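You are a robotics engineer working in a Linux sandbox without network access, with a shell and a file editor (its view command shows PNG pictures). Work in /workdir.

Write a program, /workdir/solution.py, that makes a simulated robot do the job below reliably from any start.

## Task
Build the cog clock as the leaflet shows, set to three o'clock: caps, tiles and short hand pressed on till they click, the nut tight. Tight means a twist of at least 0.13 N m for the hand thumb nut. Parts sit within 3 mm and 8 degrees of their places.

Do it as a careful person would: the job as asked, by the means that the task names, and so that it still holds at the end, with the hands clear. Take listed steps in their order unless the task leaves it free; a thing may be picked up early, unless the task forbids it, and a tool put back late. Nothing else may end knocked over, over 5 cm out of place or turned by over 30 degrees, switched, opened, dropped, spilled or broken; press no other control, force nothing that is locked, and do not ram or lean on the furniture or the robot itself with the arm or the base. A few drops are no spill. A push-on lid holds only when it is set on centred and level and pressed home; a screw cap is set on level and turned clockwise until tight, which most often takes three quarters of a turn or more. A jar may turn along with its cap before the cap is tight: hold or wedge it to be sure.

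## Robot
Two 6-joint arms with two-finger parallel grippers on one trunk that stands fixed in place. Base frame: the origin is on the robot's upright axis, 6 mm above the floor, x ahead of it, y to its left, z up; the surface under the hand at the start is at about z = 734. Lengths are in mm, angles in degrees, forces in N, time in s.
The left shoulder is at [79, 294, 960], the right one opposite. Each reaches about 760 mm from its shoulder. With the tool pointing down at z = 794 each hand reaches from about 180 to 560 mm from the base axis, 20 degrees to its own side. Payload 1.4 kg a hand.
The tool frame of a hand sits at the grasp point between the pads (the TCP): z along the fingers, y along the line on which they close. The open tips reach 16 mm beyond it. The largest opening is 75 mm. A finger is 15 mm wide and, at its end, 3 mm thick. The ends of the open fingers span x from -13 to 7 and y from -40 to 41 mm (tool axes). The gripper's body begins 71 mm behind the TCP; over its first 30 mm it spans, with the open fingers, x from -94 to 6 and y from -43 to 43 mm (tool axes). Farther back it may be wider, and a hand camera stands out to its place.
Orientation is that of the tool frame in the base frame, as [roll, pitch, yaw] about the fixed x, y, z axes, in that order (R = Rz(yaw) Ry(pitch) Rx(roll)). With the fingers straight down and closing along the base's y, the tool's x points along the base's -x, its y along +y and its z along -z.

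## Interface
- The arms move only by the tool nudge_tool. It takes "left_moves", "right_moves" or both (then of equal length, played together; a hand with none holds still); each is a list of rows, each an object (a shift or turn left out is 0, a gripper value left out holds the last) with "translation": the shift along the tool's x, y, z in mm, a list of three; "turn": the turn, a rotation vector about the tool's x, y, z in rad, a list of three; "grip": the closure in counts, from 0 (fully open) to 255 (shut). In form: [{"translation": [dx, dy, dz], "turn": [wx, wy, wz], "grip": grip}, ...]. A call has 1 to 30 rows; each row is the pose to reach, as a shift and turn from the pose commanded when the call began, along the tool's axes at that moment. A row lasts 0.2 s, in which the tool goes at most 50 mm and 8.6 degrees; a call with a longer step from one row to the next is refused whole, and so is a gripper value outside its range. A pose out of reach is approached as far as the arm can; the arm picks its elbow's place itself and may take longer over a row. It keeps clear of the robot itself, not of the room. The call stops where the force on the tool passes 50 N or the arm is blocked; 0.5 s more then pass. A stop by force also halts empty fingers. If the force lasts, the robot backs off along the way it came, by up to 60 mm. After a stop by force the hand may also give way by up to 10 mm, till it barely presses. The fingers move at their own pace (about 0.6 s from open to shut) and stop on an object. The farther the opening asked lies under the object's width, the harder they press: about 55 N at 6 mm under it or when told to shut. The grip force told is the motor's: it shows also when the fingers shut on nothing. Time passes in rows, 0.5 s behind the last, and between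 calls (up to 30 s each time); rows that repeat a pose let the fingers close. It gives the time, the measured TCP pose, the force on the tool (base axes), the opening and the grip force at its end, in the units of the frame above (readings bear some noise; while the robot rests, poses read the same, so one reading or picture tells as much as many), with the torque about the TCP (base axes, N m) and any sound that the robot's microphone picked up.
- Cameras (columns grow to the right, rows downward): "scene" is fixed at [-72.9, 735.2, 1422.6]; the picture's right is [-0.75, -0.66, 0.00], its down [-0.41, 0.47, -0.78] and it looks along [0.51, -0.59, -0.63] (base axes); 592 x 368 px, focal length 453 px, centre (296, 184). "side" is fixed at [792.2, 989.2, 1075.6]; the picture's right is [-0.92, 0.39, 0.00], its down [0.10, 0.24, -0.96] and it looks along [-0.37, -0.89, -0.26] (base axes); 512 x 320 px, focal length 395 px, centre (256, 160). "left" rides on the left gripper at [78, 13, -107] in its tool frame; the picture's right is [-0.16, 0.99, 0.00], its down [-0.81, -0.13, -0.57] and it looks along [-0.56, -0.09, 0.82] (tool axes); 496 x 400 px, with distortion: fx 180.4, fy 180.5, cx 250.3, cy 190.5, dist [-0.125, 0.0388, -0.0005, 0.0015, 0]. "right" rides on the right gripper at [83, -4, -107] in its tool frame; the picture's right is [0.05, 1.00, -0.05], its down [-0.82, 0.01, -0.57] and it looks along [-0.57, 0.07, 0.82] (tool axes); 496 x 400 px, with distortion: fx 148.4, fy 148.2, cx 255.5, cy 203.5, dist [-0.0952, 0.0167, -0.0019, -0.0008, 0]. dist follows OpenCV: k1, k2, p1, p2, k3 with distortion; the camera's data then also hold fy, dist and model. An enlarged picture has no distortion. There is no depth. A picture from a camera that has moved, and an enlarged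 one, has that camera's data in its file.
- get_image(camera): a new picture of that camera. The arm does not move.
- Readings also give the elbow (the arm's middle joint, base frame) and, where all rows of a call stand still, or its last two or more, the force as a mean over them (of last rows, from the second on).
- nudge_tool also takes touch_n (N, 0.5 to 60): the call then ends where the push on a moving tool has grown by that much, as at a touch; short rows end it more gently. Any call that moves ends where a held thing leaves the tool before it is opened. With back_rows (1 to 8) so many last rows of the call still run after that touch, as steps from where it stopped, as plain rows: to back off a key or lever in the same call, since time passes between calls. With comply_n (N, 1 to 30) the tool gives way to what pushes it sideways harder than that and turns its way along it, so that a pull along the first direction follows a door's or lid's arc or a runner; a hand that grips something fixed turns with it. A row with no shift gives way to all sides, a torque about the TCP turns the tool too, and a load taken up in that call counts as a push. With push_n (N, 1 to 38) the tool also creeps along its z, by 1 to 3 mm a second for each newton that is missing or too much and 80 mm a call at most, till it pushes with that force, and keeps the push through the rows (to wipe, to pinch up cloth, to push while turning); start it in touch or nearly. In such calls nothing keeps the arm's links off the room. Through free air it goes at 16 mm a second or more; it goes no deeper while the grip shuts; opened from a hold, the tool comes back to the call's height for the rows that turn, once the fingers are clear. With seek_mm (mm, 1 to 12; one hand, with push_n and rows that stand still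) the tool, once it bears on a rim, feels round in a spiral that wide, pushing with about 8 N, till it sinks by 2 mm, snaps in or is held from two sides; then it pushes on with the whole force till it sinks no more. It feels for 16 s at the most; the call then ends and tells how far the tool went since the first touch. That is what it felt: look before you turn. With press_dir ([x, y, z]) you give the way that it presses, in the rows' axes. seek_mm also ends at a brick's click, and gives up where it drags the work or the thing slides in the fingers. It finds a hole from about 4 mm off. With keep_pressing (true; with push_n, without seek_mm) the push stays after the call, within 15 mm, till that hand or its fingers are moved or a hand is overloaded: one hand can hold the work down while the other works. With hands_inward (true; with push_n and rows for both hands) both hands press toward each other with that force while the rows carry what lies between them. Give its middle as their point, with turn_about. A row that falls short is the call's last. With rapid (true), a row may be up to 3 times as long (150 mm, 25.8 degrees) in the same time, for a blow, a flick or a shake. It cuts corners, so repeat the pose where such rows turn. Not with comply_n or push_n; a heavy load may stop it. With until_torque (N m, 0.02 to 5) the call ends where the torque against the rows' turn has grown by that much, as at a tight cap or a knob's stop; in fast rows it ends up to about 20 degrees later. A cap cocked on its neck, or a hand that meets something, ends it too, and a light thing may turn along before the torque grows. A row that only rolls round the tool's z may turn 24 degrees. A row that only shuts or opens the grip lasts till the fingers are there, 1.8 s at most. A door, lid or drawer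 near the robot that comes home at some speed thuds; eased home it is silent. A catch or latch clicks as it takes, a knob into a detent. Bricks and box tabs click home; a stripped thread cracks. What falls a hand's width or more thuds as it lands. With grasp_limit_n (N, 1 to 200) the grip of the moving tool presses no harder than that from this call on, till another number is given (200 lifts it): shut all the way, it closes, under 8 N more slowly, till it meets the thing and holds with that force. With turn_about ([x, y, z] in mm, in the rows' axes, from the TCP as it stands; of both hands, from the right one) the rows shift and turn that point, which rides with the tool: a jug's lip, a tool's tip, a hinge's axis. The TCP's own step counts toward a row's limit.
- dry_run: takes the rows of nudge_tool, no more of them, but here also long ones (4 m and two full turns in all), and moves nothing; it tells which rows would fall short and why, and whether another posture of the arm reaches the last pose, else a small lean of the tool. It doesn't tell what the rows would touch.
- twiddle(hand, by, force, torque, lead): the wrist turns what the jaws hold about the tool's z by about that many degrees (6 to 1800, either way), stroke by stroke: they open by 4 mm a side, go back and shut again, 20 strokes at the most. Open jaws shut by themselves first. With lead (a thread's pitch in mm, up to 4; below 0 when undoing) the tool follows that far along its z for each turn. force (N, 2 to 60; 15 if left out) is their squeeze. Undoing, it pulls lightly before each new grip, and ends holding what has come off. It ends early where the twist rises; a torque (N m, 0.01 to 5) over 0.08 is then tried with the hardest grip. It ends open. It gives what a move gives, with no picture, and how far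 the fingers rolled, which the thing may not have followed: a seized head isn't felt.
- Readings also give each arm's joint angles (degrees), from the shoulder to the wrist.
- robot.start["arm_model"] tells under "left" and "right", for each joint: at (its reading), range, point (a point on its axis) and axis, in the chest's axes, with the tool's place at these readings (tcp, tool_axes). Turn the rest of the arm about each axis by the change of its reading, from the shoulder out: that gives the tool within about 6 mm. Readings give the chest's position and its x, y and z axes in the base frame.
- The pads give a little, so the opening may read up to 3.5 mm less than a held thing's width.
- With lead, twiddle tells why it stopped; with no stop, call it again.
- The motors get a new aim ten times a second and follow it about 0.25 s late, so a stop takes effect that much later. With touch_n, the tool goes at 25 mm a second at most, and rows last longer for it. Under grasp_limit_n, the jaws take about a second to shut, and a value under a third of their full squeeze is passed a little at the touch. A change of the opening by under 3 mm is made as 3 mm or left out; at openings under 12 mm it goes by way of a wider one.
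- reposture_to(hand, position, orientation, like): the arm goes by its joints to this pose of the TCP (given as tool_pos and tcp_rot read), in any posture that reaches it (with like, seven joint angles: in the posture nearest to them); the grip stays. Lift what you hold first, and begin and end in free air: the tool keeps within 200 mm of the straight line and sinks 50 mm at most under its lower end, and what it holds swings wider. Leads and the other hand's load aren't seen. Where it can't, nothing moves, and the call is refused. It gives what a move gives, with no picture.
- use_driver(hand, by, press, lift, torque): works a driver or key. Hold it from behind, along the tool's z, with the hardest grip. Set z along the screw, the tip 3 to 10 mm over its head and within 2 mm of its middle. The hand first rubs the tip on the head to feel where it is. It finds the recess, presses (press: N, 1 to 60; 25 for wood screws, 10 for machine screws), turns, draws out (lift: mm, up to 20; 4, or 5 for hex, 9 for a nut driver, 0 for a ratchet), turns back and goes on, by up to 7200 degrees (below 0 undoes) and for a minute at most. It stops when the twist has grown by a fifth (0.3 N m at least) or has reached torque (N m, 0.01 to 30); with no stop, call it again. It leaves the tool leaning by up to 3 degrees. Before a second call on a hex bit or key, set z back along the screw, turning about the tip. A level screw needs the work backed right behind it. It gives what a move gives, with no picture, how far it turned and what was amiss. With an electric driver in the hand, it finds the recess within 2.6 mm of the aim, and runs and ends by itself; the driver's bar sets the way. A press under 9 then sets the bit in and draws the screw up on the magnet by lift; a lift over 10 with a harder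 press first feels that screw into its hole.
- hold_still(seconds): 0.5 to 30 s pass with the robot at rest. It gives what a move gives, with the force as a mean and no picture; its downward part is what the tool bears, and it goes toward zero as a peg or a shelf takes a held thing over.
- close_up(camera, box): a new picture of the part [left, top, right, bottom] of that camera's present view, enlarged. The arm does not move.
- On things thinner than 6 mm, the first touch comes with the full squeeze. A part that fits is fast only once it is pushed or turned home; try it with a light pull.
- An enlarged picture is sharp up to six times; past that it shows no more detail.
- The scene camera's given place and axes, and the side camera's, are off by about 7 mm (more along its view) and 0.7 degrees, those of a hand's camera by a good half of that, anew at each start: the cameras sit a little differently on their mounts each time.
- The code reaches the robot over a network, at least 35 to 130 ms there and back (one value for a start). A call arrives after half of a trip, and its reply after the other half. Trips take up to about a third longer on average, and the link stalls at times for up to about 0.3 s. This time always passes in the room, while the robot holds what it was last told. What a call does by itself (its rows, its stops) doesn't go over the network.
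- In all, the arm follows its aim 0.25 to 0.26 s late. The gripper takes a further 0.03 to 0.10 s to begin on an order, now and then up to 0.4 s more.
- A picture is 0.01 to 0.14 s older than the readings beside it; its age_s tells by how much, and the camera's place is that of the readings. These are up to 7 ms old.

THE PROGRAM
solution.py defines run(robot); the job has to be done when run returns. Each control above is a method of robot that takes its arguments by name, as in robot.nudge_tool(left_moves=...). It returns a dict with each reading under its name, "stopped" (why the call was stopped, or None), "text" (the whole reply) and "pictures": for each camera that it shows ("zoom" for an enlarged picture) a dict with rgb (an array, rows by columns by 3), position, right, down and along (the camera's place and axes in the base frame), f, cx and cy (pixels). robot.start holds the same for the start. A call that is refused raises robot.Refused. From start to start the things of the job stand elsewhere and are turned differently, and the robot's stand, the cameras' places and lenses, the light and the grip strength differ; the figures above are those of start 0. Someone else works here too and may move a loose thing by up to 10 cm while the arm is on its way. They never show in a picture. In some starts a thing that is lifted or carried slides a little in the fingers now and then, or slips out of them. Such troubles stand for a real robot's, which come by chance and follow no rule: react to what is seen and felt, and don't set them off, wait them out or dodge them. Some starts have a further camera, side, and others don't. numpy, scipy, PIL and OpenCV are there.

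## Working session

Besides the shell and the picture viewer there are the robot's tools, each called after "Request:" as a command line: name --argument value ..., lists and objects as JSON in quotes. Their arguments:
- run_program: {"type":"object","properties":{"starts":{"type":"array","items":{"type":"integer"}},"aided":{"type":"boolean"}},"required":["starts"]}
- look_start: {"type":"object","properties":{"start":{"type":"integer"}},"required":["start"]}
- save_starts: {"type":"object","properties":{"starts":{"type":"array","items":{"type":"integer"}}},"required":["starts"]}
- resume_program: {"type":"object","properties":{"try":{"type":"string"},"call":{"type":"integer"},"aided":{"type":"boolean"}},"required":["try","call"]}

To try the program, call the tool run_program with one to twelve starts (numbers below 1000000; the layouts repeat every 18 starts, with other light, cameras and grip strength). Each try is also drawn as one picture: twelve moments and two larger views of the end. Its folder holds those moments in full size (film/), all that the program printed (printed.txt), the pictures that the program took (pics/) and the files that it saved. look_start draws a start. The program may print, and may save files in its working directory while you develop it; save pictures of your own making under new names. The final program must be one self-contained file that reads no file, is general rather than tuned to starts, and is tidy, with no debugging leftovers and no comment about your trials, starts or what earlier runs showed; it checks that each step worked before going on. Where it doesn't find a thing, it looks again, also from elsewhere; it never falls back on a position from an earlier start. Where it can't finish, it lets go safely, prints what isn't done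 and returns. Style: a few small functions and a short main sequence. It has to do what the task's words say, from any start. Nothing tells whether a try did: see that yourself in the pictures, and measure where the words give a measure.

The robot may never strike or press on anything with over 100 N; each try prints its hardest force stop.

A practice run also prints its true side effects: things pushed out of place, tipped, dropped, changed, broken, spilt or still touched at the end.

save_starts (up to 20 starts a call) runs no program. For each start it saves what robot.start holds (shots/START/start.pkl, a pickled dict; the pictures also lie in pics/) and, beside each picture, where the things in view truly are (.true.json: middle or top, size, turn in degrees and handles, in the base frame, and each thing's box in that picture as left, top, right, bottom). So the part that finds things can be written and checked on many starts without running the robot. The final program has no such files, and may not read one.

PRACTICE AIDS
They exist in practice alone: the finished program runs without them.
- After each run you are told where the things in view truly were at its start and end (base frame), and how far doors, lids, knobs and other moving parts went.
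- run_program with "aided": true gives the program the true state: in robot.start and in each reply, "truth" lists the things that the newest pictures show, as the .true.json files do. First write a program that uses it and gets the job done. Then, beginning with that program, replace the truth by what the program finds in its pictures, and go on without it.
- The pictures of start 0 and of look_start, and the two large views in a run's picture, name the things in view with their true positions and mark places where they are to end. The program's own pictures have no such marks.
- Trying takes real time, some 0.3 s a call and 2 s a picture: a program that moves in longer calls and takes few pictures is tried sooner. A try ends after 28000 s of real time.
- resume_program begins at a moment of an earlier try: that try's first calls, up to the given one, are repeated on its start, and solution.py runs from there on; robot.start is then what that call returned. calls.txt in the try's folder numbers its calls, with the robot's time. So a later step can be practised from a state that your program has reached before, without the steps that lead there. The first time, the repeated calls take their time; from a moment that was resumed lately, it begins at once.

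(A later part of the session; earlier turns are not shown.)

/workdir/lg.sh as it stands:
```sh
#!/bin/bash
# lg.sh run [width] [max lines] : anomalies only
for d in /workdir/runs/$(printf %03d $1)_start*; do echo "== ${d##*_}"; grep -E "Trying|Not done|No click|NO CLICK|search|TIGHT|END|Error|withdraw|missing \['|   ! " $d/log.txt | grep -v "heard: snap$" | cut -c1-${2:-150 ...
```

Request:
run_program --starts '[55,56,57,58,60,61,64,68,71,59,54,62]'

```text
start 55: the program ran to its end; ended at 1101 s after 796 calls; force stops 0; side effects: none; picture: runs/037_start55/film.png
truly, at the start (base frame, mm): copper cog wheel middle [555.0, 480.0, 750.0], turned 67.0 degrees; silver cog wheel middle [358.0, 378.0, 750.0], turned -29.0 degrees; teal cog wheel middle [702.0, 428.0, 740.0], turned 158.0 degrees; gold cog wheel middle [320.0, 505.0, 750.0], turned 158.0 degrees; red cog wheel middle [417.0, 476.0, 750.0], turned 46.0 degrees; blue cog wheel middle [483.0, 378.0, 750.0], turned 83.0 degrees; long clock hand middle [632.0, 18.0, 749.0], turned -45.0 degrees; arbor cap middle [471.0, 7.0, 750.0], turned -25.0 degrees; arbor cap middle [477.0, -93.0, 750.0], turned 132.0 degrees; number twelve tile middle [404.0, -194.0, 749.0], turned -70.0 degrees; number three tile middle [371.0, -112.0, 749.0], turned -18.0 degrees; number six tile middle [526.0, -6.0, 749.0], turned 125.0 degrees; number nine tile middle [490.0, -159.0, 749.0], turned 141.0 degrees; short clock hand middle [336.0, -35.0, 738.0], turned -86.0 degrees; hand thumb nut middle [347.0, 122.0, 749.0], turned 161.0 degrees; clock panel middle [500.0, 167.0, 788.0], turned -85.0 degrees
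truly, at the end (base frame, mm): copper cog wheel middle [510.0, 210.0, 777.0], turned 41.0 degrees; silver cog wheel middle [517.0, 130.0, 777.0], turned -67.0 degrees; teal cog wheel middle [445.0, 164.0, 777.0], turned 143.0 degrees; gold cog wheel middle [537.0, 172.0, 789.0], turned 107.0 degrees; red cog wheel middle [465.0, 206.0, 789.0], turned -1.0 degrees; blue cog wheel middle [472.0, 126.0, 789.0], turned 53.0 degrees; long clock hand middle [524.0, 170.0, 821.0], turned 4.0 degrees; arbor cap middle [537.0, 172.0, 800.0], turned -8.0 degrees; arbor cap middle [465.0, 206.0, 800.0], turned -84.0 degrees; arbor cap middle [471.0, 126.0, 800.0], turned 155.0 degrees; number twelve tile middle [582.0, 176.0, 776.0], turned -85.0 degrees; number three tile middle [499.0, 77.0, 776.0], turned -85.0 degrees; number six tile middle [400.0, 160.0, 776.0], turned -85.0 degrees; number nine tile middle [483.0, 259.0, 776.0], turned -85.0 degrees; short clock hand middle [493.0, 148.0, 812.0], turned -85.0 degrees; hand thumb nut middle [491.0, 168.0, 829.0], turned 97.0 degrees

start 56: the program ran to its end; ended at 1368 s after 979 calls; force stops 0; side effects: none; picture: runs/037_start56/film.png
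truly, at the start (base frame, mm): copper cog wheel middle [353.0, 133.0, 746.0], turned -133.0 degrees; silver cog wheel middle [484.0, 184.0, 748.0], turned -42.0 degrees; teal cog wheel middle [669.0, 233.0, 748.0], turned 143.0 degrees; gold cog wheel middle [404.0, 323.0, 748.0], turned 48.0 degrees; red cog wheel middle [503.0, 276.0, 748.0], turned -160.0 degrees; blue cog wheel middle [581.0, 226.0, 748.0], turned -72.0 degrees; long clock hand middle [677.0, -288.0, 746.0], turned -104.0 degrees; arbor cap middle [449.0, -298.0, 747.0], turned 0.0 degrees; arbor cap middle [381.0, -110.0, 747.0], turned 69.0 degrees; number twelve tile middle [398.0, -287.0, 747.0], turned 51.0 degrees; number three tile middle [556.0, -414.0, 736.0], turned 116.0 degrees; number six tile middle [387.0, -161.0, 747.0], turned -32.0 degrees; number nine tile middle [385.0, -39.0, 747.0], turned 145.0 degrees; short clock hand middle [513.0, -244.0, 746.0], turned 91.0 degrees; hand thumb nut middle [508.0, -309.0, 747.0], turned 172.0 degrees; clock panel middle [545.0, -24.0, 787.0], turned -86.0 degrees
truly, at the end (base frame, mm): copper cog wheel middle [559.0, 13.0, 776.0], turned -44.0 degrees; silver cog wheel middle [564.0, -70.0, 776.0], turned -68.0 degrees; teal cog wheel middle [490.0, -33.0, 776.0], turned 113.0 degrees; gold cog wheel middle [585.0, -27.0, 788.0], turned 22.0 degrees; red cog wheel middle [511.0, 11.0, 788.0], turned 177.0 degrees; blue cog wheel middle [516.0, -72.0, 788.0], turned -98.0 degrees; long clock hand middle [571.0, -27.0, 820.0], turned 4.0 degrees; arbor cap middle [516.0, -73.0, 799.0], turned 28.0 degrees; arbor cap middle [511.0, 11.0, 799.0], turned -53.0 degrees; arbor cap middle [585.0, -26.0, 799.0], turned 68.0 degrees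; number twelve tile middle [632.0, -23.0, 774.0], turned -86.0 degrees; number three tile middle [543.0, -124.0, 774.0], turned -87.0 degrees; number six tile middle [443.0, -35.0, 774.0], turned -86.0 degrees; number nine tile middle [531.0, 65.0, 774.0], turned -86.0 degrees; short clock hand middle [539.0, -51.0, 812.0], turned -86.0 degrees; hand thumb nut middle [537.0, -29.0, 829.0], turned -7.0 degrees

start 57: the program ran to its end; ended at 1117 s after 824 calls; force stops 0; side effects: none; picture: runs/037_start57/film.png
truly, at the start (base frame, mm): copper cog wheel middle [438.0, 325.0, 754.0], turned 136.0 degrees; silver cog wheel middle [294.0, 285.0, 754.0], turned -150.0 degrees; teal cog wheel middle [602.0, 313.0, 751.0], turned 140.0 degrees; gold cog wheel middle [349.0, 363.0, 754.0], turned -172.0 degrees; red cog wheel middle [279.0, 415.0, 754.0], turned 87.0 degrees; blue cog wheel middle [505.0, 454.0, 754.0], turned -122.0 degrees; long clock hand middle [624.0, 91.0, 742.0], turned -78.0 degrees; arbor cap middle [300.0, -101.0, 754.0], turned 22.0 degrees; arbor cap middle [276.0, 79.0, 743.0], turned 24.0 degrees; arbor cap middle [322.0, -165.0, 754.0], turned 64.0 degrees; number twelve tile middle [433.0, -253.0, 743.0], turned 99.0 degrees; number three tile middle [326.0, -214.0, 753.0], turned 33.0 degrees; number six tile middle [310.0, -69.0, 753.0], turned 83.0 degrees; number nine tile middle [272.0, 28.0, 743.0], turned 11.0 degrees; short clock hand middle [411.0, -68.0, 753.0], turned -102.0 degrees; hand thumb nut middle [467.0, -135.0, 753.0], turned -20.0 degrees
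truly, at the end (base frame, mm): copper cog wheel middle [474.0, 165.0, 781.0], turned 113.0 degrees; silver cog wheel middle [474.0, 85.0, 781.0], turned -145.0 degrees; teal cog wheel middle [405.0, 125.0, 781.0], turned 107.0 degrees; gold cog wheel middle [497.0, 125.0, 793.0], turned 155.0 degrees; red cog wheel middle [428.0, 165.0, 793.0], turned 5.0 degrees; blue cog wheel middle [428.0, 85.0, 793.0], turned -169.0 degrees; long clock hand middle [484.0, 125.0, 824.0], turned -1.0 degrees; arbor cap middle [428.0, 165.0, 804.0], turned 57.0 degrees; arbor cap middle [497.0, 125.0, 804.0], turned -66.0 degrees; arbor cap middle [428.0, 85.0, 804.0], turned 92.0 degrees; number twelve tile middle [542.0, 124.0, 779.0], turned -91.0 degrees; number three tile middle [450.0, 35.0, 779.0], turned -90.0 degrees; number six tile middle [361.0, 126.0, 779.0], turned -90.0 degrees; number nine tile middle [452.0, 216.0, 779.0], turned -90.0 degrees; short clock hand middle [451.0, 105.0, 816.0], turned -91.0 degrees; hand thumb nut middle [451.0, 125.0, 832.0], turned -5.0 degrees

start 58: the program ran to its end; ended at 1054 s after 761 calls; force stops 0; side effects: none; picture: runs/037_start58/film.png
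truly, at the start (base frame, mm): copper cog wheel middle [284.0, 198.0, 759.0], turned -7.0 degrees; silver cog wheel middle [461.0, 314.0, 760.0], turned -56.0 degrees; teal cog wheel middle [576.0, 401.0, 757.0], turned -21.0 degrees; gold cog wheel middle [431.0, 240.0, 760.0], turned 98.0 degrees; red cog wheel middle [433.0, 422.0, 756.0], turned 88.0 degrees; blue cog wheel middle [534.0, 305.0, 760.0], turned 34.0 degrees; long clock hand middle [507.0, -265.0, 758.0], turned -23.0 degrees; arbor cap middle [382.0, -219.0, 759.0], turned 50.0 degrees; arbor cap middle [267.0, -160.0, 759.0], turned -123.0 degrees; arbor cap middle [272.0, 47.0, 759.0], turned -126.0 degrees; number twelve tile middle [286.0, 87.0, 759.0], turned -51.0 degrees; number three tile middle [284.0, -268.0, 759.0], turned 143.0 degrees; number six tile middle [410.0, -322.0, 754.0], turned 85.0 degrees; number nine tile middle [354.0, -102.0, 759.0], turned 109.0 degrees; short clock hand middle [317.0, -314.0, 758.0], turned -80.0 degrees; hand thumb nut middle [257.0, -223.0, 759.0], turned 139.0 degrees
truly, at the end (base frame, mm): copper cog wheel middle [465.0, 88.0, 788.0], turned 34.0 degrees; silver cog wheel middle [452.0, 3.0, 788.0], turned -99.0 degrees; teal cog wheel middle [386.0, 57.0, 788.0], turned -99.0 degrees; gold cog wheel middle [483.0, 42.0, 801.0], turned 70.0 degrees; red cog wheel middle [417.0, 95.0, 801.0], turned -3.0 degrees; blue cog wheel middle [404.0, 11.0, 801.0], turned -15.0 degrees; long clock hand middle [469.0, 44.0, 834.0], turned -10.0 degrees; arbor cap middle [417.0, 95.0, 813.0], turned 81.0 degrees; arbor cap middle [404.0, 11.0, 813.0], turned -107.0 degrees; arbor cap middle [483.0, 42.0, 813.0], turned -99.0 degrees; number twelve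 tile middle [530.0, 35.0, 786.0], turned -99.0 degrees; number three tile middle [420.0, -46.0, 786.0], turned -99.0 degrees; number six tile middle [339.0, 64.0, 786.0], turned -99.0 degrees; number nine tile middle [449.0, 145.0, 786.0], turned -99.0 degrees; short clock hand middle [431.0, 28.0, 825.0], turned -98.0 degrees; hand thumb nut middle [435.0, 49.0, 843.0], turned 172.0 degrees

start 60: the program ran to its end; ended at 1202 s after 849 calls; force stops 0; side effects: none; picture: runs/037_start60/film.png
truly, at the start (base frame, mm): copper cog wheel middle [345.0, 302.0, 765.0], turned -170.0 degrees; silver cog wheel middle [534.0, 345.0, 765.0], turned -102.0 degrees; teal cog wheel middle [613.0, 391.0, 765.0], turned -92.0 degrees; gold cog wheel middle [473.0, 288.0, 765.0], turned 10.0 degrees; red cog wheel middle [524.0, 430.0, 765.0], turned -119.0 degrees; blue cog wheel middle [367.0, 497.0, 765.0], turned 10.0 degrees; long clock hand middle [565.0, -89.0, 764.0], turned 121.0 degrees; arbor cap middle [305.0, -35.0, 754.0], turned 150.0 degrees; arbor cap middle [307.0, 8.0, 757.0], turned -83.0 degrees; number twelve tile middle [410.0, -183.0, 765.0], turned 127.0 degrees; number three tile middle [300.0, -78.0, 754.0], turned -34.0 degrees; number six tile middle [350.0, -238.0, 765.0], turned 42.0 degrees; number nine tile middle [393.0, -229.0, 765.0], turned 130.0 degrees; short clock hand middle [476.0, -88.0, 764.0], turned 28.0 degrees; hand thumb nut middle [368.0, -82.0, 765.0], turned -173.0 degrees; clock panel middle [485.0, 127.0, 805.0], turned -90.0 degrees
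truly, at the end (base frame, mm): copper cog wheel middle [499.0, 171.0, 794.0], turned 173.0 degrees; silver cog wheel middle [498.0, 86.0, 794.0], turned -127.0 degrees; teal cog wheel middle [425.0, 130.0, 794.0], turned -127.0 degrees; gold cog wheel middle [523.0, 128.0, 807.0], turned -7.0 degrees; red cog wheel middle [450.0, 172.0, 807.0], turned -156.0 degrees; blue cog wheel middle [449.0, 87.0, 807.0], turned -43.0 degrees; long clock hand middle [508.0, 129.0, 840.0], turned -2.0 degrees; arbor cap middle [449.0, 87.0, 818.0], turned -164.0 degrees; arbor cap middle [450.0, 172.0, 818.0], turned 132.0 degrees; arbor cap middle [523.0, 129.0, 818.0], turned 53.0 degrees; number twelve tile middle [570.0, 128.0, 792.0], turned -91.0 degrees; number three tile middle [473.0, 33.0, 792.0], turned -91.0 degrees; number six tile middle [378.0, 131.0, 792.0], turned -90.0 degrees; number nine tile middle [475.0, 225.0, 792.0], turned -91.0 degrees; short clock hand middle [474.0, 108.0, 831.0], turned -91.0 degrees; hand thumb nut middle [474.0, 129.0, 848.0], turned 154.0 degrees

start 61: the program ran to its end; ended at 1078 s after 796 calls; force stops 0; side effects: none; picture: runs/037_start61/film.png
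truly, at the start (base frame, mm): copper cog wheel middle [235.0, 265.0, 761.0], turned -108.0 degrees; silver cog wheel middle [375.0, 286.0, 761.0], turned 164.0 degrees; teal cog wheel middle [442.0, 445.0, 761.0], turned -84.0 degrees; gold cog wheel middle [486.0, 293.0, 761.0], turned 132.0 degrees; red cog wheel middle [215.0, 358.0, 761.0], turned 94.0 degrees; blue cog wheel middle [336.0, 436.0, 761.0], turned 55.0 degrees; long clock hand middle [507.0, -121.0, 759.0], turned -140.0 degrees; arbor cap middle [414.0, -297.0, 750.0], turned 163.0 degrees; arbor cap middle [255.0, 13.0, 760.0], turned -59.0 degrees; arbor cap middle [258.0, -106.0, 750.0], turned 91.0 degrees; number twelve tile middle [296.0, -222.0, 760.0], turned 86.0 degrees; number three tile middle [431.0, -246.0, 760.0], turned -14.0 degrees; number six tile middle [319.0, -278.0, 760.0], turned 147.0 degrees; number nine tile middle [356.0, -135.0, 760.0], turned 156.0 degrees; short clock hand middle [297.0, -142.0, 759.0], turned -6.0 degrees; hand thumb nut middle [397.0, -127.0, 760.0], turned -145.0 degrees
truly, at the end (base frame, mm): copper cog wheel middle [425.0, 145.0, 788.0], turned -60.0 degrees; silver cog wheel middle [434.0, 63.0, 788.0], turned 132.0 degrees; teal cog wheel middle [359.0, 96.0, 788.0], turned -144.0 degrees; gold cog wheel middle [453.0, 106.0, 801.0], turned 108.0 degrees; red cog wheel middle [378.0, 140.0, 801.0], turned 138.0 degrees; blue cog wheel middle [387.0, 58.0, 801.0], turned -12.0 degrees; long clock hand middle [440.0, 105.0, 833.0], turned 5.0 degrees; arbor cap middle [387.0, 58.0, 812.0], turned -148.0 degrees; arbor cap middle [454.0, 106.0, 812.0], turned -28.0 degrees; arbor cap middle [378.0, 140.0, 812.0], turned -132.0 degrees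; number twelve tile middle [499.0, 111.0, 787.0], turned -84.0 degrees; number three tile middle [416.0, 9.0, 787.0], turned -84.0 degrees; number six tile middle [313.0, 92.0, 787.0], turned -84.0 degrees; number nine tile middle [396.0, 194.0, 787.0], turned -84.0 degrees; short clock hand middle [408.0, 81.0, 824.0], turned -84.0 degrees; hand thumb nut middle [406.0, 101.0, 841.0], turned 32.0 degrees

start 64: the program ran to its end; ended at 1166 s after 857 calls; force stops 0; side effects: none; picture: runs/037_start64/film.png
truly, at the start (base frame, mm): copper cog wheel middle [267.0, 153.0, 762.0], turned -8.0 degrees; silver cog wheel middle [331.0, 320.0, 766.0], turned 178.0 degrees; teal cog wheel middle [389.0, 267.0, 766.0], turned 89.0 degrees; gold cog wheel middle [432.0, 329.0, 766.0], turned -73.0 degrees; red cog wheel middle [506.0, 198.0, 766.0], turned 105.0 degrees; blue cog wheel middle [523.0, 336.0, 766.0], turned -96.0 degrees; long clock hand middle [597.0, -213.0, 754.0], turned -99.0 degrees; arbor cap middle [232.0, -203.0, 755.0], turned -140.0 degrees; arbor cap middle [237.0, -129.0, 755.0], turned 106.0 degrees; arbor cap middle [320.0, -377.0, 755.0], turned 142.0 degrees; number twelve tile middle [253.0, -234.0, 765.0], turned 25.0 degrees; number three tile middle [305.0, -302.0, 765.0], turned 152.0 degrees; number six tile middle [449.0, -179.0, 765.0], turned 169.0 degrees; number nine tile middle [268.0, -321.0, 765.0], turned -75.0 degrees; short clock hand middle [339.0, -234.0, 765.0], turned 164.0 degrees; clock panel middle [436.0, -11.0, 804.0], turned -96.0 degrees
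truly, at the end (base frame, mm): copper cog wheel middle [454.0, 26.0, 793.0], turned 37.0 degrees; silver cog wheel middle [447.0, -55.0, 793.0], turned 114.0 degrees; teal cog wheel middle [381.0, -9.0, 793.0], turned 49.0 degrees; gold cog wheel middle [474.0, -16.0, 806.0], turned -100.0 degrees; red cog wheel middle [407.0, 30.0, 806.0], turned 75.0 degrees; blue cog wheel middle [401.0, -51.0, 806.0], turned -153.0 degrees; long clock hand middle [460.0, -15.0, 837.0], turned -6.0 degrees; arbor cap middle [407.0, 30.0, 817.0], turned -114.0 degrees; arbor cap middle [474.0, -16.0, 817.0], turned -126.0 degrees; arbor cap middle [401.0, -51.0, 817.0], turned -109.0 degrees; number twelve tile middle [519.0, -19.0, 792.0], turned -94.0 degrees; number three tile middle [420.0, -104.0, 792.0], turned -95.0 degrees; number six tile middle [335.0, -5.0, 792.0], turned -95.0 degrees; number nine tile middle [434.0, 80.0, 792.0], turned -94.0 degrees; short clock hand middle [426.0, -33.0, 829.0], turned -95.0 degrees; hand thumb nut middle [427.0, -12.0, 845.0], turned -172.0 degrees

start 68: the program ran to its end; ended at 1617 s after 1166 calls; force stops 0; side effects: none; picture: runs/037_start68/film.png
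truly, at the start (base frame, mm): copper cog wheel middle [516.0, 353.0, 765.0], turned -136.0 degrees; silver cog wheel middle [411.0, 388.0, 765.0], turned -19.0 degrees; teal cog wheel middle [705.0, 320.0, 761.0], turned -27.0 degrees; gold cog wheel middle [643.0, 397.0, 765.0], turned 110.0 degrees; red cog wheel middle [407.0, 295.0, 765.0], turned 173.0 degrees; blue cog wheel middle [532.0, 450.0, 765.0], turned 79.0 degrees; long clock hand middle [685.0, -57.0, 763.0], turned 44.0 degrees; arbor cap middle [499.0, -91.0, 765.0], turned -91.0 degrees; arbor cap middle [603.0, -123.0, 765.0], turned -154.0 degrees; arbor cap middle [364.0, -180.0, 755.0], turned -99.0 degrees; number twelve tile middle [429.0, -233.0, 764.0], turned -166.0 degrees; number three tile middle [435.0, -80.0, 764.0], turned -28.0 degrees; number six tile middle [419.0, -170.0, 764.0], turned -95.0 degrees; number nine tile middle [366.0, -237.0, 760.0], turned 110.0 degrees; short clock hand middle [364.0, -122.0, 764.0], turned 172.0 degrees; hand thumb nut middle [545.0, -67.0, 764.0], turned -179.0 degrees
truly, at the end (base frame, mm): copper cog wheel middle [588.0, 149.0, 794.0], turned -150.0 degrees; silver cog wheel middle [587.0, 64.0, 794.0], turned -48.0 degrees; teal cog wheel middle [514.0, 107.0, 794.0], turned -43.0 degrees; gold cog wheel middle [612.0, 106.0, 807.0], turned 90.0 degrees; red cog wheel middle [539.0, 150.0, 807.0], turned 161.0 degrees; blue cog wheel middle [538.0, 64.0, 807.0], turned 38.0 degrees; long clock hand middle [597.0, 110.0, 840.0], turned 6.0 degrees; arbor cap middle [539.0, 150.0, 818.0], turned -65.0 degrees; arbor cap middle [612.0, 106.0, 818.0], turned -128.0 degrees; arbor cap middle [538.0, 64.0, 818.0], turned -109.0 degrees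; number twelve tile middle [659.0, 106.0, 792.0], turned -91.0 degrees; number three tile middle [562.0, 10.0, 792.0], turned -90.0 degrees; number six tile middle [466.0, 108.0, 792.0], turned -91.0 degrees; number nine tile middle [564.0, 203.0, 792.0], turned -91.0 degrees; short clock hand middle [563.0, 85.0, 831.0], turned -90.0 degrees; hand thumb nut middle [563.0, 107.0, 849.0], turned -58.0 degrees

start 71: the program ran to its end; ended at 1228 s after 878 calls; force stops 0; side effects: none; picture: runs/037_start71/film.png
truly, at the start (base frame, mm): copper cog wheel middle [407.0, 492.0, 755.0], turned -49.0 degrees; silver cog wheel middle [491.0, 409.0, 755.0], turned 37.0 degrees; teal cog wheel middle [678.0, 176.0, 744.0], turned -84.0 degrees; gold cog wheel middle [316.0, 172.0, 750.0], turned -172.0 degrees; red cog wheel middle [315.0, 441.0, 755.0], turned 92.0 degrees; blue cog wheel middle [348.0, 310.0, 755.0], turned 95.0 degrees; long clock hand middle [636.0, -12.0, 753.0], turned -54.0 degrees; arbor cap middle [349.0, -92.0, 743.0], turned 90.0 degrees; number twelve tile middle [454.0, -134.0, 754.0], turned 107.0 degrees; number three tile middle [425.0, 17.0, 754.0], turned -145.0 degrees; number six tile middle [406.0, -156.0, 754.0], turned -98.0 degrees; number nine tile middle [386.0, -75.0, 754.0], turned -37.0 degrees; short clock hand middle [503.0, -34.0, 753.0], turned -146.0 degrees; clock panel middle [503.0, 163.0, 792.0], turned -84.0 degrees; clock board middle [489.0, 161.0, 744.0], turned -84.0 degrees
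truly, at the end (base frame, mm): copper cog wheel middle [510.0, 207.0, 782.0], turned -77.0 degrees; silver cog wheel middle [520.0, 128.0, 782.0], turned -1.0 degrees; teal cog wheel middle [446.0, 159.0, 782.0], turned -65.0 degrees; gold cog wheel middle [537.0, 170.0, 794.0], turned -133.0 degrees; red cog wheel middle [464.0, 202.0, 794.0], turned 49.0 degrees; blue cog wheel middle [473.0, 122.0, 794.0], turned 67.0 degrees; long clock hand middle [524.0, 168.0, 825.0], turned 6.0 degrees; arbor cap middle [538.0, 170.0, 804.0], turned 123.0 degrees; arbor cap middle [474.0, 122.0, 804.0], turned 67.0 degrees; arbor cap middle [464.0, 202.0, 804.0], turned -103.0 degrees; number twelve tile middle [582.0, 175.0, 780.0], turned -83.0 degrees; number three tile middle [503.0, 75.0, 780.0], turned -83.0 degrees; number six tile middle [402.0, 154.0, 780.0], turned -83.0 degrees; number nine tile middle [481.0, 255.0, 780.0], turned -83.0 degrees; short clock hand middle [494.0, 144.0, 816.0], turned -84.0 degrees; hand thumb nut middle [492.0, 165.0, 833.0], turned -158.0 degrees

start 59: the program ran to its end; ended at 1160 s after 810 calls; force stops 0; side effects: none; picture: runs/037_start59/film.png
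truly, at the start (base frame, mm): copper cog wheel middle [253.0, 161.0, 760.0], turned 84.0 degrees; silver cog wheel middle [457.0, 330.0, 764.0], turned -25.0 degrees; teal cog wheel middle [615.0, 230.0, 753.0], turned -37.0 degrees; gold cog wheel middle [265.0, 232.0, 761.0], turned -6.0 degrees; red cog wheel middle [318.0, 299.0, 764.0], turned -94.0 degrees; blue cog wheel middle [439.0, 215.0, 764.0], turned -19.0 degrees; long clock hand middle [555.0, -276.0, 759.0], turned 6.0 degrees; arbor cap middle [303.0, -324.0, 764.0], turned -131.0 degrees; arbor cap middle [255.0, -162.0, 764.0], turned -170.0 degrees; arbor cap middle [345.0, -339.0, 764.0], turned -2.0 degrees; number twelve tile middle [217.0, -359.0, 756.0], turned 106.0 degrees; number three tile middle [307.0, -249.0, 763.0], turned 180.0 degrees; number six tile middle [263.0, -210.0, 763.0], turned 95.0 degrees; number nine tile middle [336.0, -279.0, 763.0], turned 174.0 degrees; short clock hand middle [352.0, -166.0, 763.0], turned -5.0 degrees; hand thumb nut middle [254.0, -289.0, 763.0], turned -8.0 degrees
truly, at the end (base frame, mm): copper cog wheel middle [434.0, 24.0, 791.0], turned -167.0 degrees; silver cog wheel middle [427.0, -56.0, 791.0], turned -73.0 degrees; teal cog wheel middle [362.0, -10.0, 791.0], turned -71.0 degrees; gold cog wheel middle [454.0, -19.0, 803.0], turned -65.0 degrees; red cog wheel middle [389.0, 28.0, 803.0], turned -113.0 degrees; blue cog wheel middle [381.0, -52.0, 803.0], turned -47.0 degrees; long clock hand middle [440.0, -18.0, 834.0], turned -7.0 degrees; arbor cap middle [381.0, -52.0, 814.0], turned -92.0 degrees; arbor cap middle [454.0, -19.0, 814.0], turned 166.0 degrees; arbor cap middle [388.0, 28.0, 814.0], turned 41.0 degrees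; number twelve tile middle [499.0, -23.0, 790.0], turned -96.0 degrees; number three tile middle [399.0, -105.0, 790.0], turned -95.0 degrees; number six tile middle [317.0, -6.0, 790.0], turned -96.0 degrees; number nine tile middle [416.0, 76.0, 790.0], turned -96.0 degrees; short clock hand middle [406.0, -35.0, 826.0], turned -96.0 degrees; hand thumb nut middle [408.0, -14.0, 843.0], turned -50.0 degrees

start 54: the program ran to its end; ended at 1264 s after 852 calls; force stops 0; side effects: none; picture: runs/037_start54/film.png
truly, at the start (base frame, mm): copper cog wheel middle [356.0, 362.0, 751.0], turned 98.0 degrees; silver cog wheel middle [398.0, 511.0, 751.0], turned 24.0 degrees; teal cog wheel middle [601.0, 396.0, 751.0], turned 64.0 degrees; gold cog wheel middle [353.0, 183.0, 751.0], turned -18.0 degrees; red cog wheel middle [336.0, 463.0, 751.0], turned 99.0 degrees; blue cog wheel middle [609.0, 528.0, 751.0], turned -113.0 degrees; long clock hand middle [700.0, 146.0, 738.0], turned -111.0 degrees; arbor cap middle [373.0, -29.0, 751.0], turned -169.0 degrees; arbor cap middle [450.0, -207.0, 751.0], turned -81.0 degrees; number twelve tile middle [516.0, 4.0, 750.0], turned -74.0 degrees; number three tile middle [380.0, -74.0, 750.0], turned 6.0 degrees; number six tile middle [340.0, 63.0, 743.0], turned -103.0 degrees; number nine tile middle [533.0, -199.0, 750.0], turned 155.0 degrees; short clock hand middle [415.0, -123.0, 750.0], turned 162.0 degrees; clock panel middle [515.0, 174.0, 791.0], turned -87.0 degrees; clock board middle [501.0, 173.0, 740.0], turned -87.0 degrees
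truly, at the end (base frame, mm): copper cog wheel middle [528.0, 220.0, 780.0], turned 69.0 degrees; silver cog wheel middle [531.0, 134.0, 780.0], turned -33.0 degrees; teal cog wheel middle [455.0, 174.0, 780.0], turned 39.0 degrees; gold cog wheel middle [554.0, 179.0, 793.0], turned -15.0 degrees; red cog wheel middle [478.0, 218.0, 793.0], turned 62.0 degrees; blue cog wheel middle [482.0, 132.0, 793.0], turned -159.0 degrees; long clock hand middle [540.0, 178.0, 826.0], turned 2.0 degrees; arbor cap middle [554.0, 179.0, 805.0], turned 96.0 degrees; arbor cap middle [478.0, 218.0, 805.0], turned -136.0 degrees; arbor cap middle [482.0, 132.0, 805.0], turned -12.0 degrees; number twelve tile middle [602.0, 181.0, 778.0], turned -87.0 degrees; number three tile middle [509.0, 79.0, 778.0], turned -88.0 degrees; number six tile middle [408.0, 172.0, 778.0], turned -87.0 degrees; number nine tile middle [500.0, 273.0, 778.0], turned -88.0 degrees; short clock hand middle [506.0, 155.0, 817.0], turned -88.0 degrees; hand thumb nut middle [505.0, 176.0, 835.0], turned 180.0 degrees

start 62: the program ran to its end; ended at 1366 s after 921 calls; force stops 0; side effects: none; picture: runs/037_start62/film.png
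truly, at the start (base frame, mm): copper cog wheel middle [344.0, 132.0, 744.0], turned 7.0 degrees; silver cog wheel middle [574.0, 438.0, 748.0], turned 150.0 degrees; teal cog wheel middle [644.0, 266.0, 748.0], turned 64.0 degrees; gold cog wheel middle [502.0, 250.0, 748.0], turned -104.0 degrees; red cog wheel middle [382.0, 319.0, 748.0], turned -104.0 degrees; blue cog wheel middle [588.0, 371.0, 748.0], turned 142.0 degrees; long clock hand middle [677.0, -134.0, 749.0], turned -167.0 degrees; arbor cap middle [390.0, -55.0, 748.0], turned -114.0 degrees; number twelve tile middle [443.0, -252.0, 747.0], turned 114.0 degrees; number three tile middle [551.0, -111.0, 747.0], turned 116.0 degrees; number six tile middle [596.0, -308.0, 741.0], turned 25.0 degrees; number nine tile middle [509.0, -146.0, 747.0], turned -6.0 degrees; short clock hand middle [379.0, -148.0, 747.0], turned 151.0 degrees; hand thumb nut middle [490.0, -203.0, 747.0], turned -37.0 degrees; clock panel middle [530.0, 81.0, 787.0], turned -84.0 degrees; clock board middle [515.0, 80.0, 737.0], turned -84.0 degrees
truly, at the end (base frame, mm): copper cog wheel middle [540.0, 125.0, 776.0], turned 47.0 degrees; silver cog wheel middle [547.0, 41.0, 776.0], turned 107.0 degrees; teal cog wheel middle [471.0, 77.0, 776.0], turned 41.0 degrees; gold cog wheel middle [568.0, 85.0, 789.0], turned -115.0 degrees; red cog wheel middle [492.0, 121.0, 789.0], turned -128.0 degrees; blue cog wheel middle [500.0, 37.0, 789.0], turned 101.0 degrees; long clock hand middle [553.0, 85.0, 821.0], turned 7.0 degrees; arbor cap middle [499.0, 37.0, 800.0], turned 176.0 degrees; arbor cap middle [492.0, 120.0, 800.0], turned -147.0 degrees; arbor cap middle [568.0, 85.0, 800.0], turned -94.0 degrees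; number twelve tile middle [614.0, 89.0, 775.0], turned -85.0 degrees; number three tile middle [528.0, -14.0, 775.0], turned -85.0 degrees; number six tile middle [425.0, 72.0, 775.0], turned -85.0 degrees; number nine tile middle [511.0, 175.0, 775.0], turned -85.0 degrees; short clock hand middle [521.0, 60.0, 813.0], turned -85.0 degrees; hand thumb nut middle [520.0, 81.0, 830.0], turned 139.0 degrees
```

```bash
cd /workdir && ./lg.sh 37 150 12
```

```text
== start54
 164 c114 p77 surveyed [-380. -153.  376.  146.] missing ['tile VI']
 546 c366 p179  search tile VI None
 580 c378 p186  search tile VI [ 306.2 -192.7  742.5]
 683 c412 p209 Trying again: the tile VI is hard to make out.
1256 c845 p309    ! nudge_tool left hand out of reach, approached as far as the arm can: row 1 (row 1: the arm can't take that pose from this posture;
1258 c849 p311 TIGHT 109 base 7 sd 2.4 3 2 0 -1 0 -2 4 21 24 30 18 34 panel [-4.4  1.7 -0.3]
1264 c852 p311 END real 1857 s, in calls 1418, cpu 220 rss 189 panel moved [-3.8 -0.3 -0.8]
== start55
 373 c263 p141 Trying again: the cap at 4 does not sit right in the fingers.
1097 c795 p279 TIGHT 92 base 6 sd 2.0 3 -1 -1 2 1 6 -2 6 35 36 45 45 panel [-3.   0.6 -0.5]
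1101 c796 p279 END real 1695 s, in calls 1370, cpu 137 rss 191 panel moved [-2.7  0.4 -0.3]
== start56
 153 c113 p78 surveyed [-372. -166.  369.  151.] missing ['copper cog']
 265 c176 p106  search copper cog None
 334 c218 p138  search copper cog [359.4 138.8 746.4]
1362 c978 p364 TIGHT 111 base 11 sd 2.2 -2 -1 -3 1 0 2 10 19 24 34 20 35 panel [-0.7  1.7  0.2]
1368 c979 p364 END real 2275 s, in calls 1831, cpu 237 rss 190 panel moved [ 4.8  2.4 -0.3]
== start57
 148 c114 p79 surveyed [-359. -164.  361.  151.] missing ['teal cog']
 148 c114 p79  search teal cog None
1113 c823 p318 TIGHT 110 base 5 sd 2.4 -1 -1 0 2 17 22 12 14 29 32 36 42 panel [-5.3  2.6 -2. ]
1117 c824 p318 END real 1847 s, in calls 1484, cpu 158 rss 191 panel moved [-3.   4.1 -2.7]
== start58
 151 c110 p75 surveyed [-364. -159.  364.  148.] missing ['tile III']
 533 c372 p189  search tile III None
1050 c760 p280 TIGHT 103 base 5 sd 2.6 1 4 3 1 2 5 -3 3 28 38 40 47 panel [-6.   3.5 -3.2]
1054 c761 p280 END real 1738 s, in calls 1388, cpu 148 rss 191 panel moved [-4.7  2.5 -3.2]
== start59
 178 c121 p84 surveyed [-359. -154.  359.  139.] missing ['tile XII']
 566 c385 p202  search tile XII None
 596 c400 p207  search tile XII [ 278.  -119.5  771. ]
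1155 c809 p302 TIGHT 110 base 6 sd 2.1 0 0 1 -2 10 23 21 5 25 27 37 39 panel [-2.6 -3.2 -0.1]
1160 c810 p302 END real 1880 s, in calls 1519, cpu 157 rss 191 panel moved [-4.  -2.1 -0.1]
== start60
 150 c114 p79 surveyed [-375. -153.  376.  137.] missing ['cap at 12']
 407 c304 p169  search cap at 12 None
 455 c332 p185 Trying again: the fingers have missed the cap at 12.
 455 c332 p185  search cap at 12 [318.8   1.3 770.9]
1197 c848 p323 TIGHT 93 base 7 sd 2.0 -4 1 0 -2 2 -2 15 16 28 35 44 40 panel [-3.2 -0.6 -0. ]
1202 c849 p323 END real 1795 s, in calls 1421, cpu 176 rss 190 panel moved [-2.1 -0.8 -0.5]
== start61
1074 c795 p276 TIGHT 115 base 5 sd 2.3 -1 1 3 -1 -1 3 -4 10 24 31 34 42 panel [-7.7  3.1 -0.6]
1078 c796 p276 END real 1681 s, in calls 1387, cpu 121 rss 191 panel moved [-8.2  1.1 -0.9]
== start62
 152 c116 p81 surveyed [-376. -155.  381.  146.] missing ['tile VI']
 552 c374 p201  search tile VI None
 605 c403 p212  search tile VI [401.3 -57.5 752.9]
 632 c418 p215 Trying again: the fingers have missed the tile VI.
 632 c418 p215  search tile VI [401.6 -57.2 754.8]
 659 c430 p218 Trying again: the fingers have missed the tile VI.
 659 c430 p218  search tile VI [416.7 -50.1 749.3]
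1006 c633 p288  search nut [ 474.5 -213.7  746.3]
1362 c920 p337 TIGHT 99 base 8 sd 2.5 1 -2 2 4 -4 2 2 18 26 30 39 44 panel [ 0.6 -0.2 -1. ]
1366 c921 p337 END real 2101 s, in calls 1692, cpu 206 rss 190 panel moved [-0.5 -0.8 -0.7]
== start64
 160 c112 p75 surveyed [-357. -162.  357.  145.] missing ['copper cog']
 219 c154 p95  search copper cog None
1161 c856 p312 TIGHT 117 base 6 sd 2.2 2 -1 1 1 4 3 31 36 12 2 21 34 panel [-3.6 -4.   1. ]
1166 c857 p312 END real 1920 s, in calls 1557, cpu 167 rss 191 panel moved [ 0.9 -0.4  1.9]
== start68
 154 c101 p65  search teal cog [699.2 342.  769.1]
 164 c106 p68  search teal cog [693.8 340.  765.9]
 427 c293 p147 Trying again: the cap at 8 does not sit right in the fingers.
 806 c515 p217    ! nudge_tool stopped in row 2 (right hand): the held thing left the tool; the commanded pose is now the measured one
 806 c515 p217 Trying again: the long hand is not in the fingers.
 806 c515 p217  search long hand [657.2 -65.8 762. ]
 892 c571 p242 Trying again: the long hand does not go onto its pin.
1018 c661 p284 Trying again: the nut does not go onto its pin.
1612 c1165 p365 TIGHT 134 base 9 sd 2.4 0 -2 2 0 2 -4 19 26 31 18 29 26 panel [-1.9  2.2 -0.3]
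1617 c1166 p365 END real 2633 s, in calls 2241, cpu 193 rss 191 panel moved [19.9 25.2 -0.5]
== start71
 225 c159 p91  search copper cog [405.2 488.3 757.5]
 360 c261 p143 Trying again: the cap at 4 does not sit right in the fingers.
 404 c289 p152  search cap at 8 [ 566.  -238.4  744.6]
 451 c315 p160 Trying again: the cap at 8 does not sit right in the fingers.
 525 c360 p172 Trying again: the cap at 12 does not sit right in the fingers.
1224 c877 p306 TIGHT 100 base 6 sd 2.2 -1 1 -1 0 8 23 30 10 2 11 34 24 panel [-3.8 -0.7 -0.2]
1228 c878 p306 END real 1930 s, in calls 1575, cpu 159 rss 190 panel moved [-4.1 -1.9  0.3]
```

```bash
cd /workdir && ls && wc -l src/*.py && ls runs | tail -20 && grep -n "PART" runs/037_start68/log.txt
```

```text
an1.pkl
an1.py
an10.py
an11.py
an12.py
an13.py
an14.py
an15.py
an16.py
an17.py
an18.py
an19.py
an2.py
an20.py
an21.py
an22.py
an23.py
an24.py
an25.py
an26.py
an27.py
an28.py
an29.py
an2left.pkl
an2right.pkl
an3.py
an30.py
an31.py
an32.py
an33.py
an34.pkl
an34.py
an35.py
an36.py
an4.py
an5.py
an6.py
an7.py
an8.py
an9.py
ba0.pkl
ba0.py
base0.py
cal.py
cal_finger.py
cal_panel.py
cal_parts.py
cal_parts2.py
cal_parts3.py
dev1.py
dev2.py
dev3.py
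e28.py
e29.py
e30.py
e31.py
e32.py
e33.py
e34.py
e35.py
e36.py
ed.py
lg.sh
lib.py
mk.sh
mont.py
off.py
pics
runs
sh.py
sh2.py
sh3.py
shots
solution.py
src
src_019
src_020
src_023
src_032
start0
t1.py
t2.py
t20.py
t21.py
t22.py
t23.py
t24.py
t25.py
t26.py
t3.py
t4.py
t5.py
t6.py
t7.py
t8.py
t9.py
tr.py
v
   72 src/a_geometry.py
   91 src/b_edges.py
   88 src/c_kit.py
  212 src/d_view.py
   72 src/e_linkage.py
   47 src/f_hand.py
  125 src/g_bench.py
  188 src/h_arm.py
   92 src/i_calibrate.py
  135 src/j_find.py
  134 src/k_plan.py
  399 src/l_handle.py
 1655 total
033_start38
033_start40
033_start50
034_start38
035_start38
036_start38
036_start48
036_start50
037_start54
037_start55
037_start56
037_start57
037_start58
037_start59
037_start60
037_start61
037_start62
037_start64
037_start68
037_start71
34: 150 c99 p64 PART teal cog
58: 222 c147 p82 PART silver cog
68: 253 c169 p92 PART copper cog
78: 281 c189 p102 PART blue cog
89: 310 c210 p112 PART red cog
100: 344 c234 p124 PART gold cog
111: 376 c257 p136 PART cap at 4
122: 411 c283 p144 PART cap at 8
141: 462 c319 p155 PART cap at 12
159: 523 c356 p165 PART tile IX
179: 591 c394 p176 PART tile VI
190: 634 c417 p184 PART tile III
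201: 670 c437 p192 PART tile XII
222: 752 c482 p204 PART short hand
235: 788 c508 p216 PART long hand
283: 961 c620 p264 PART nut
```

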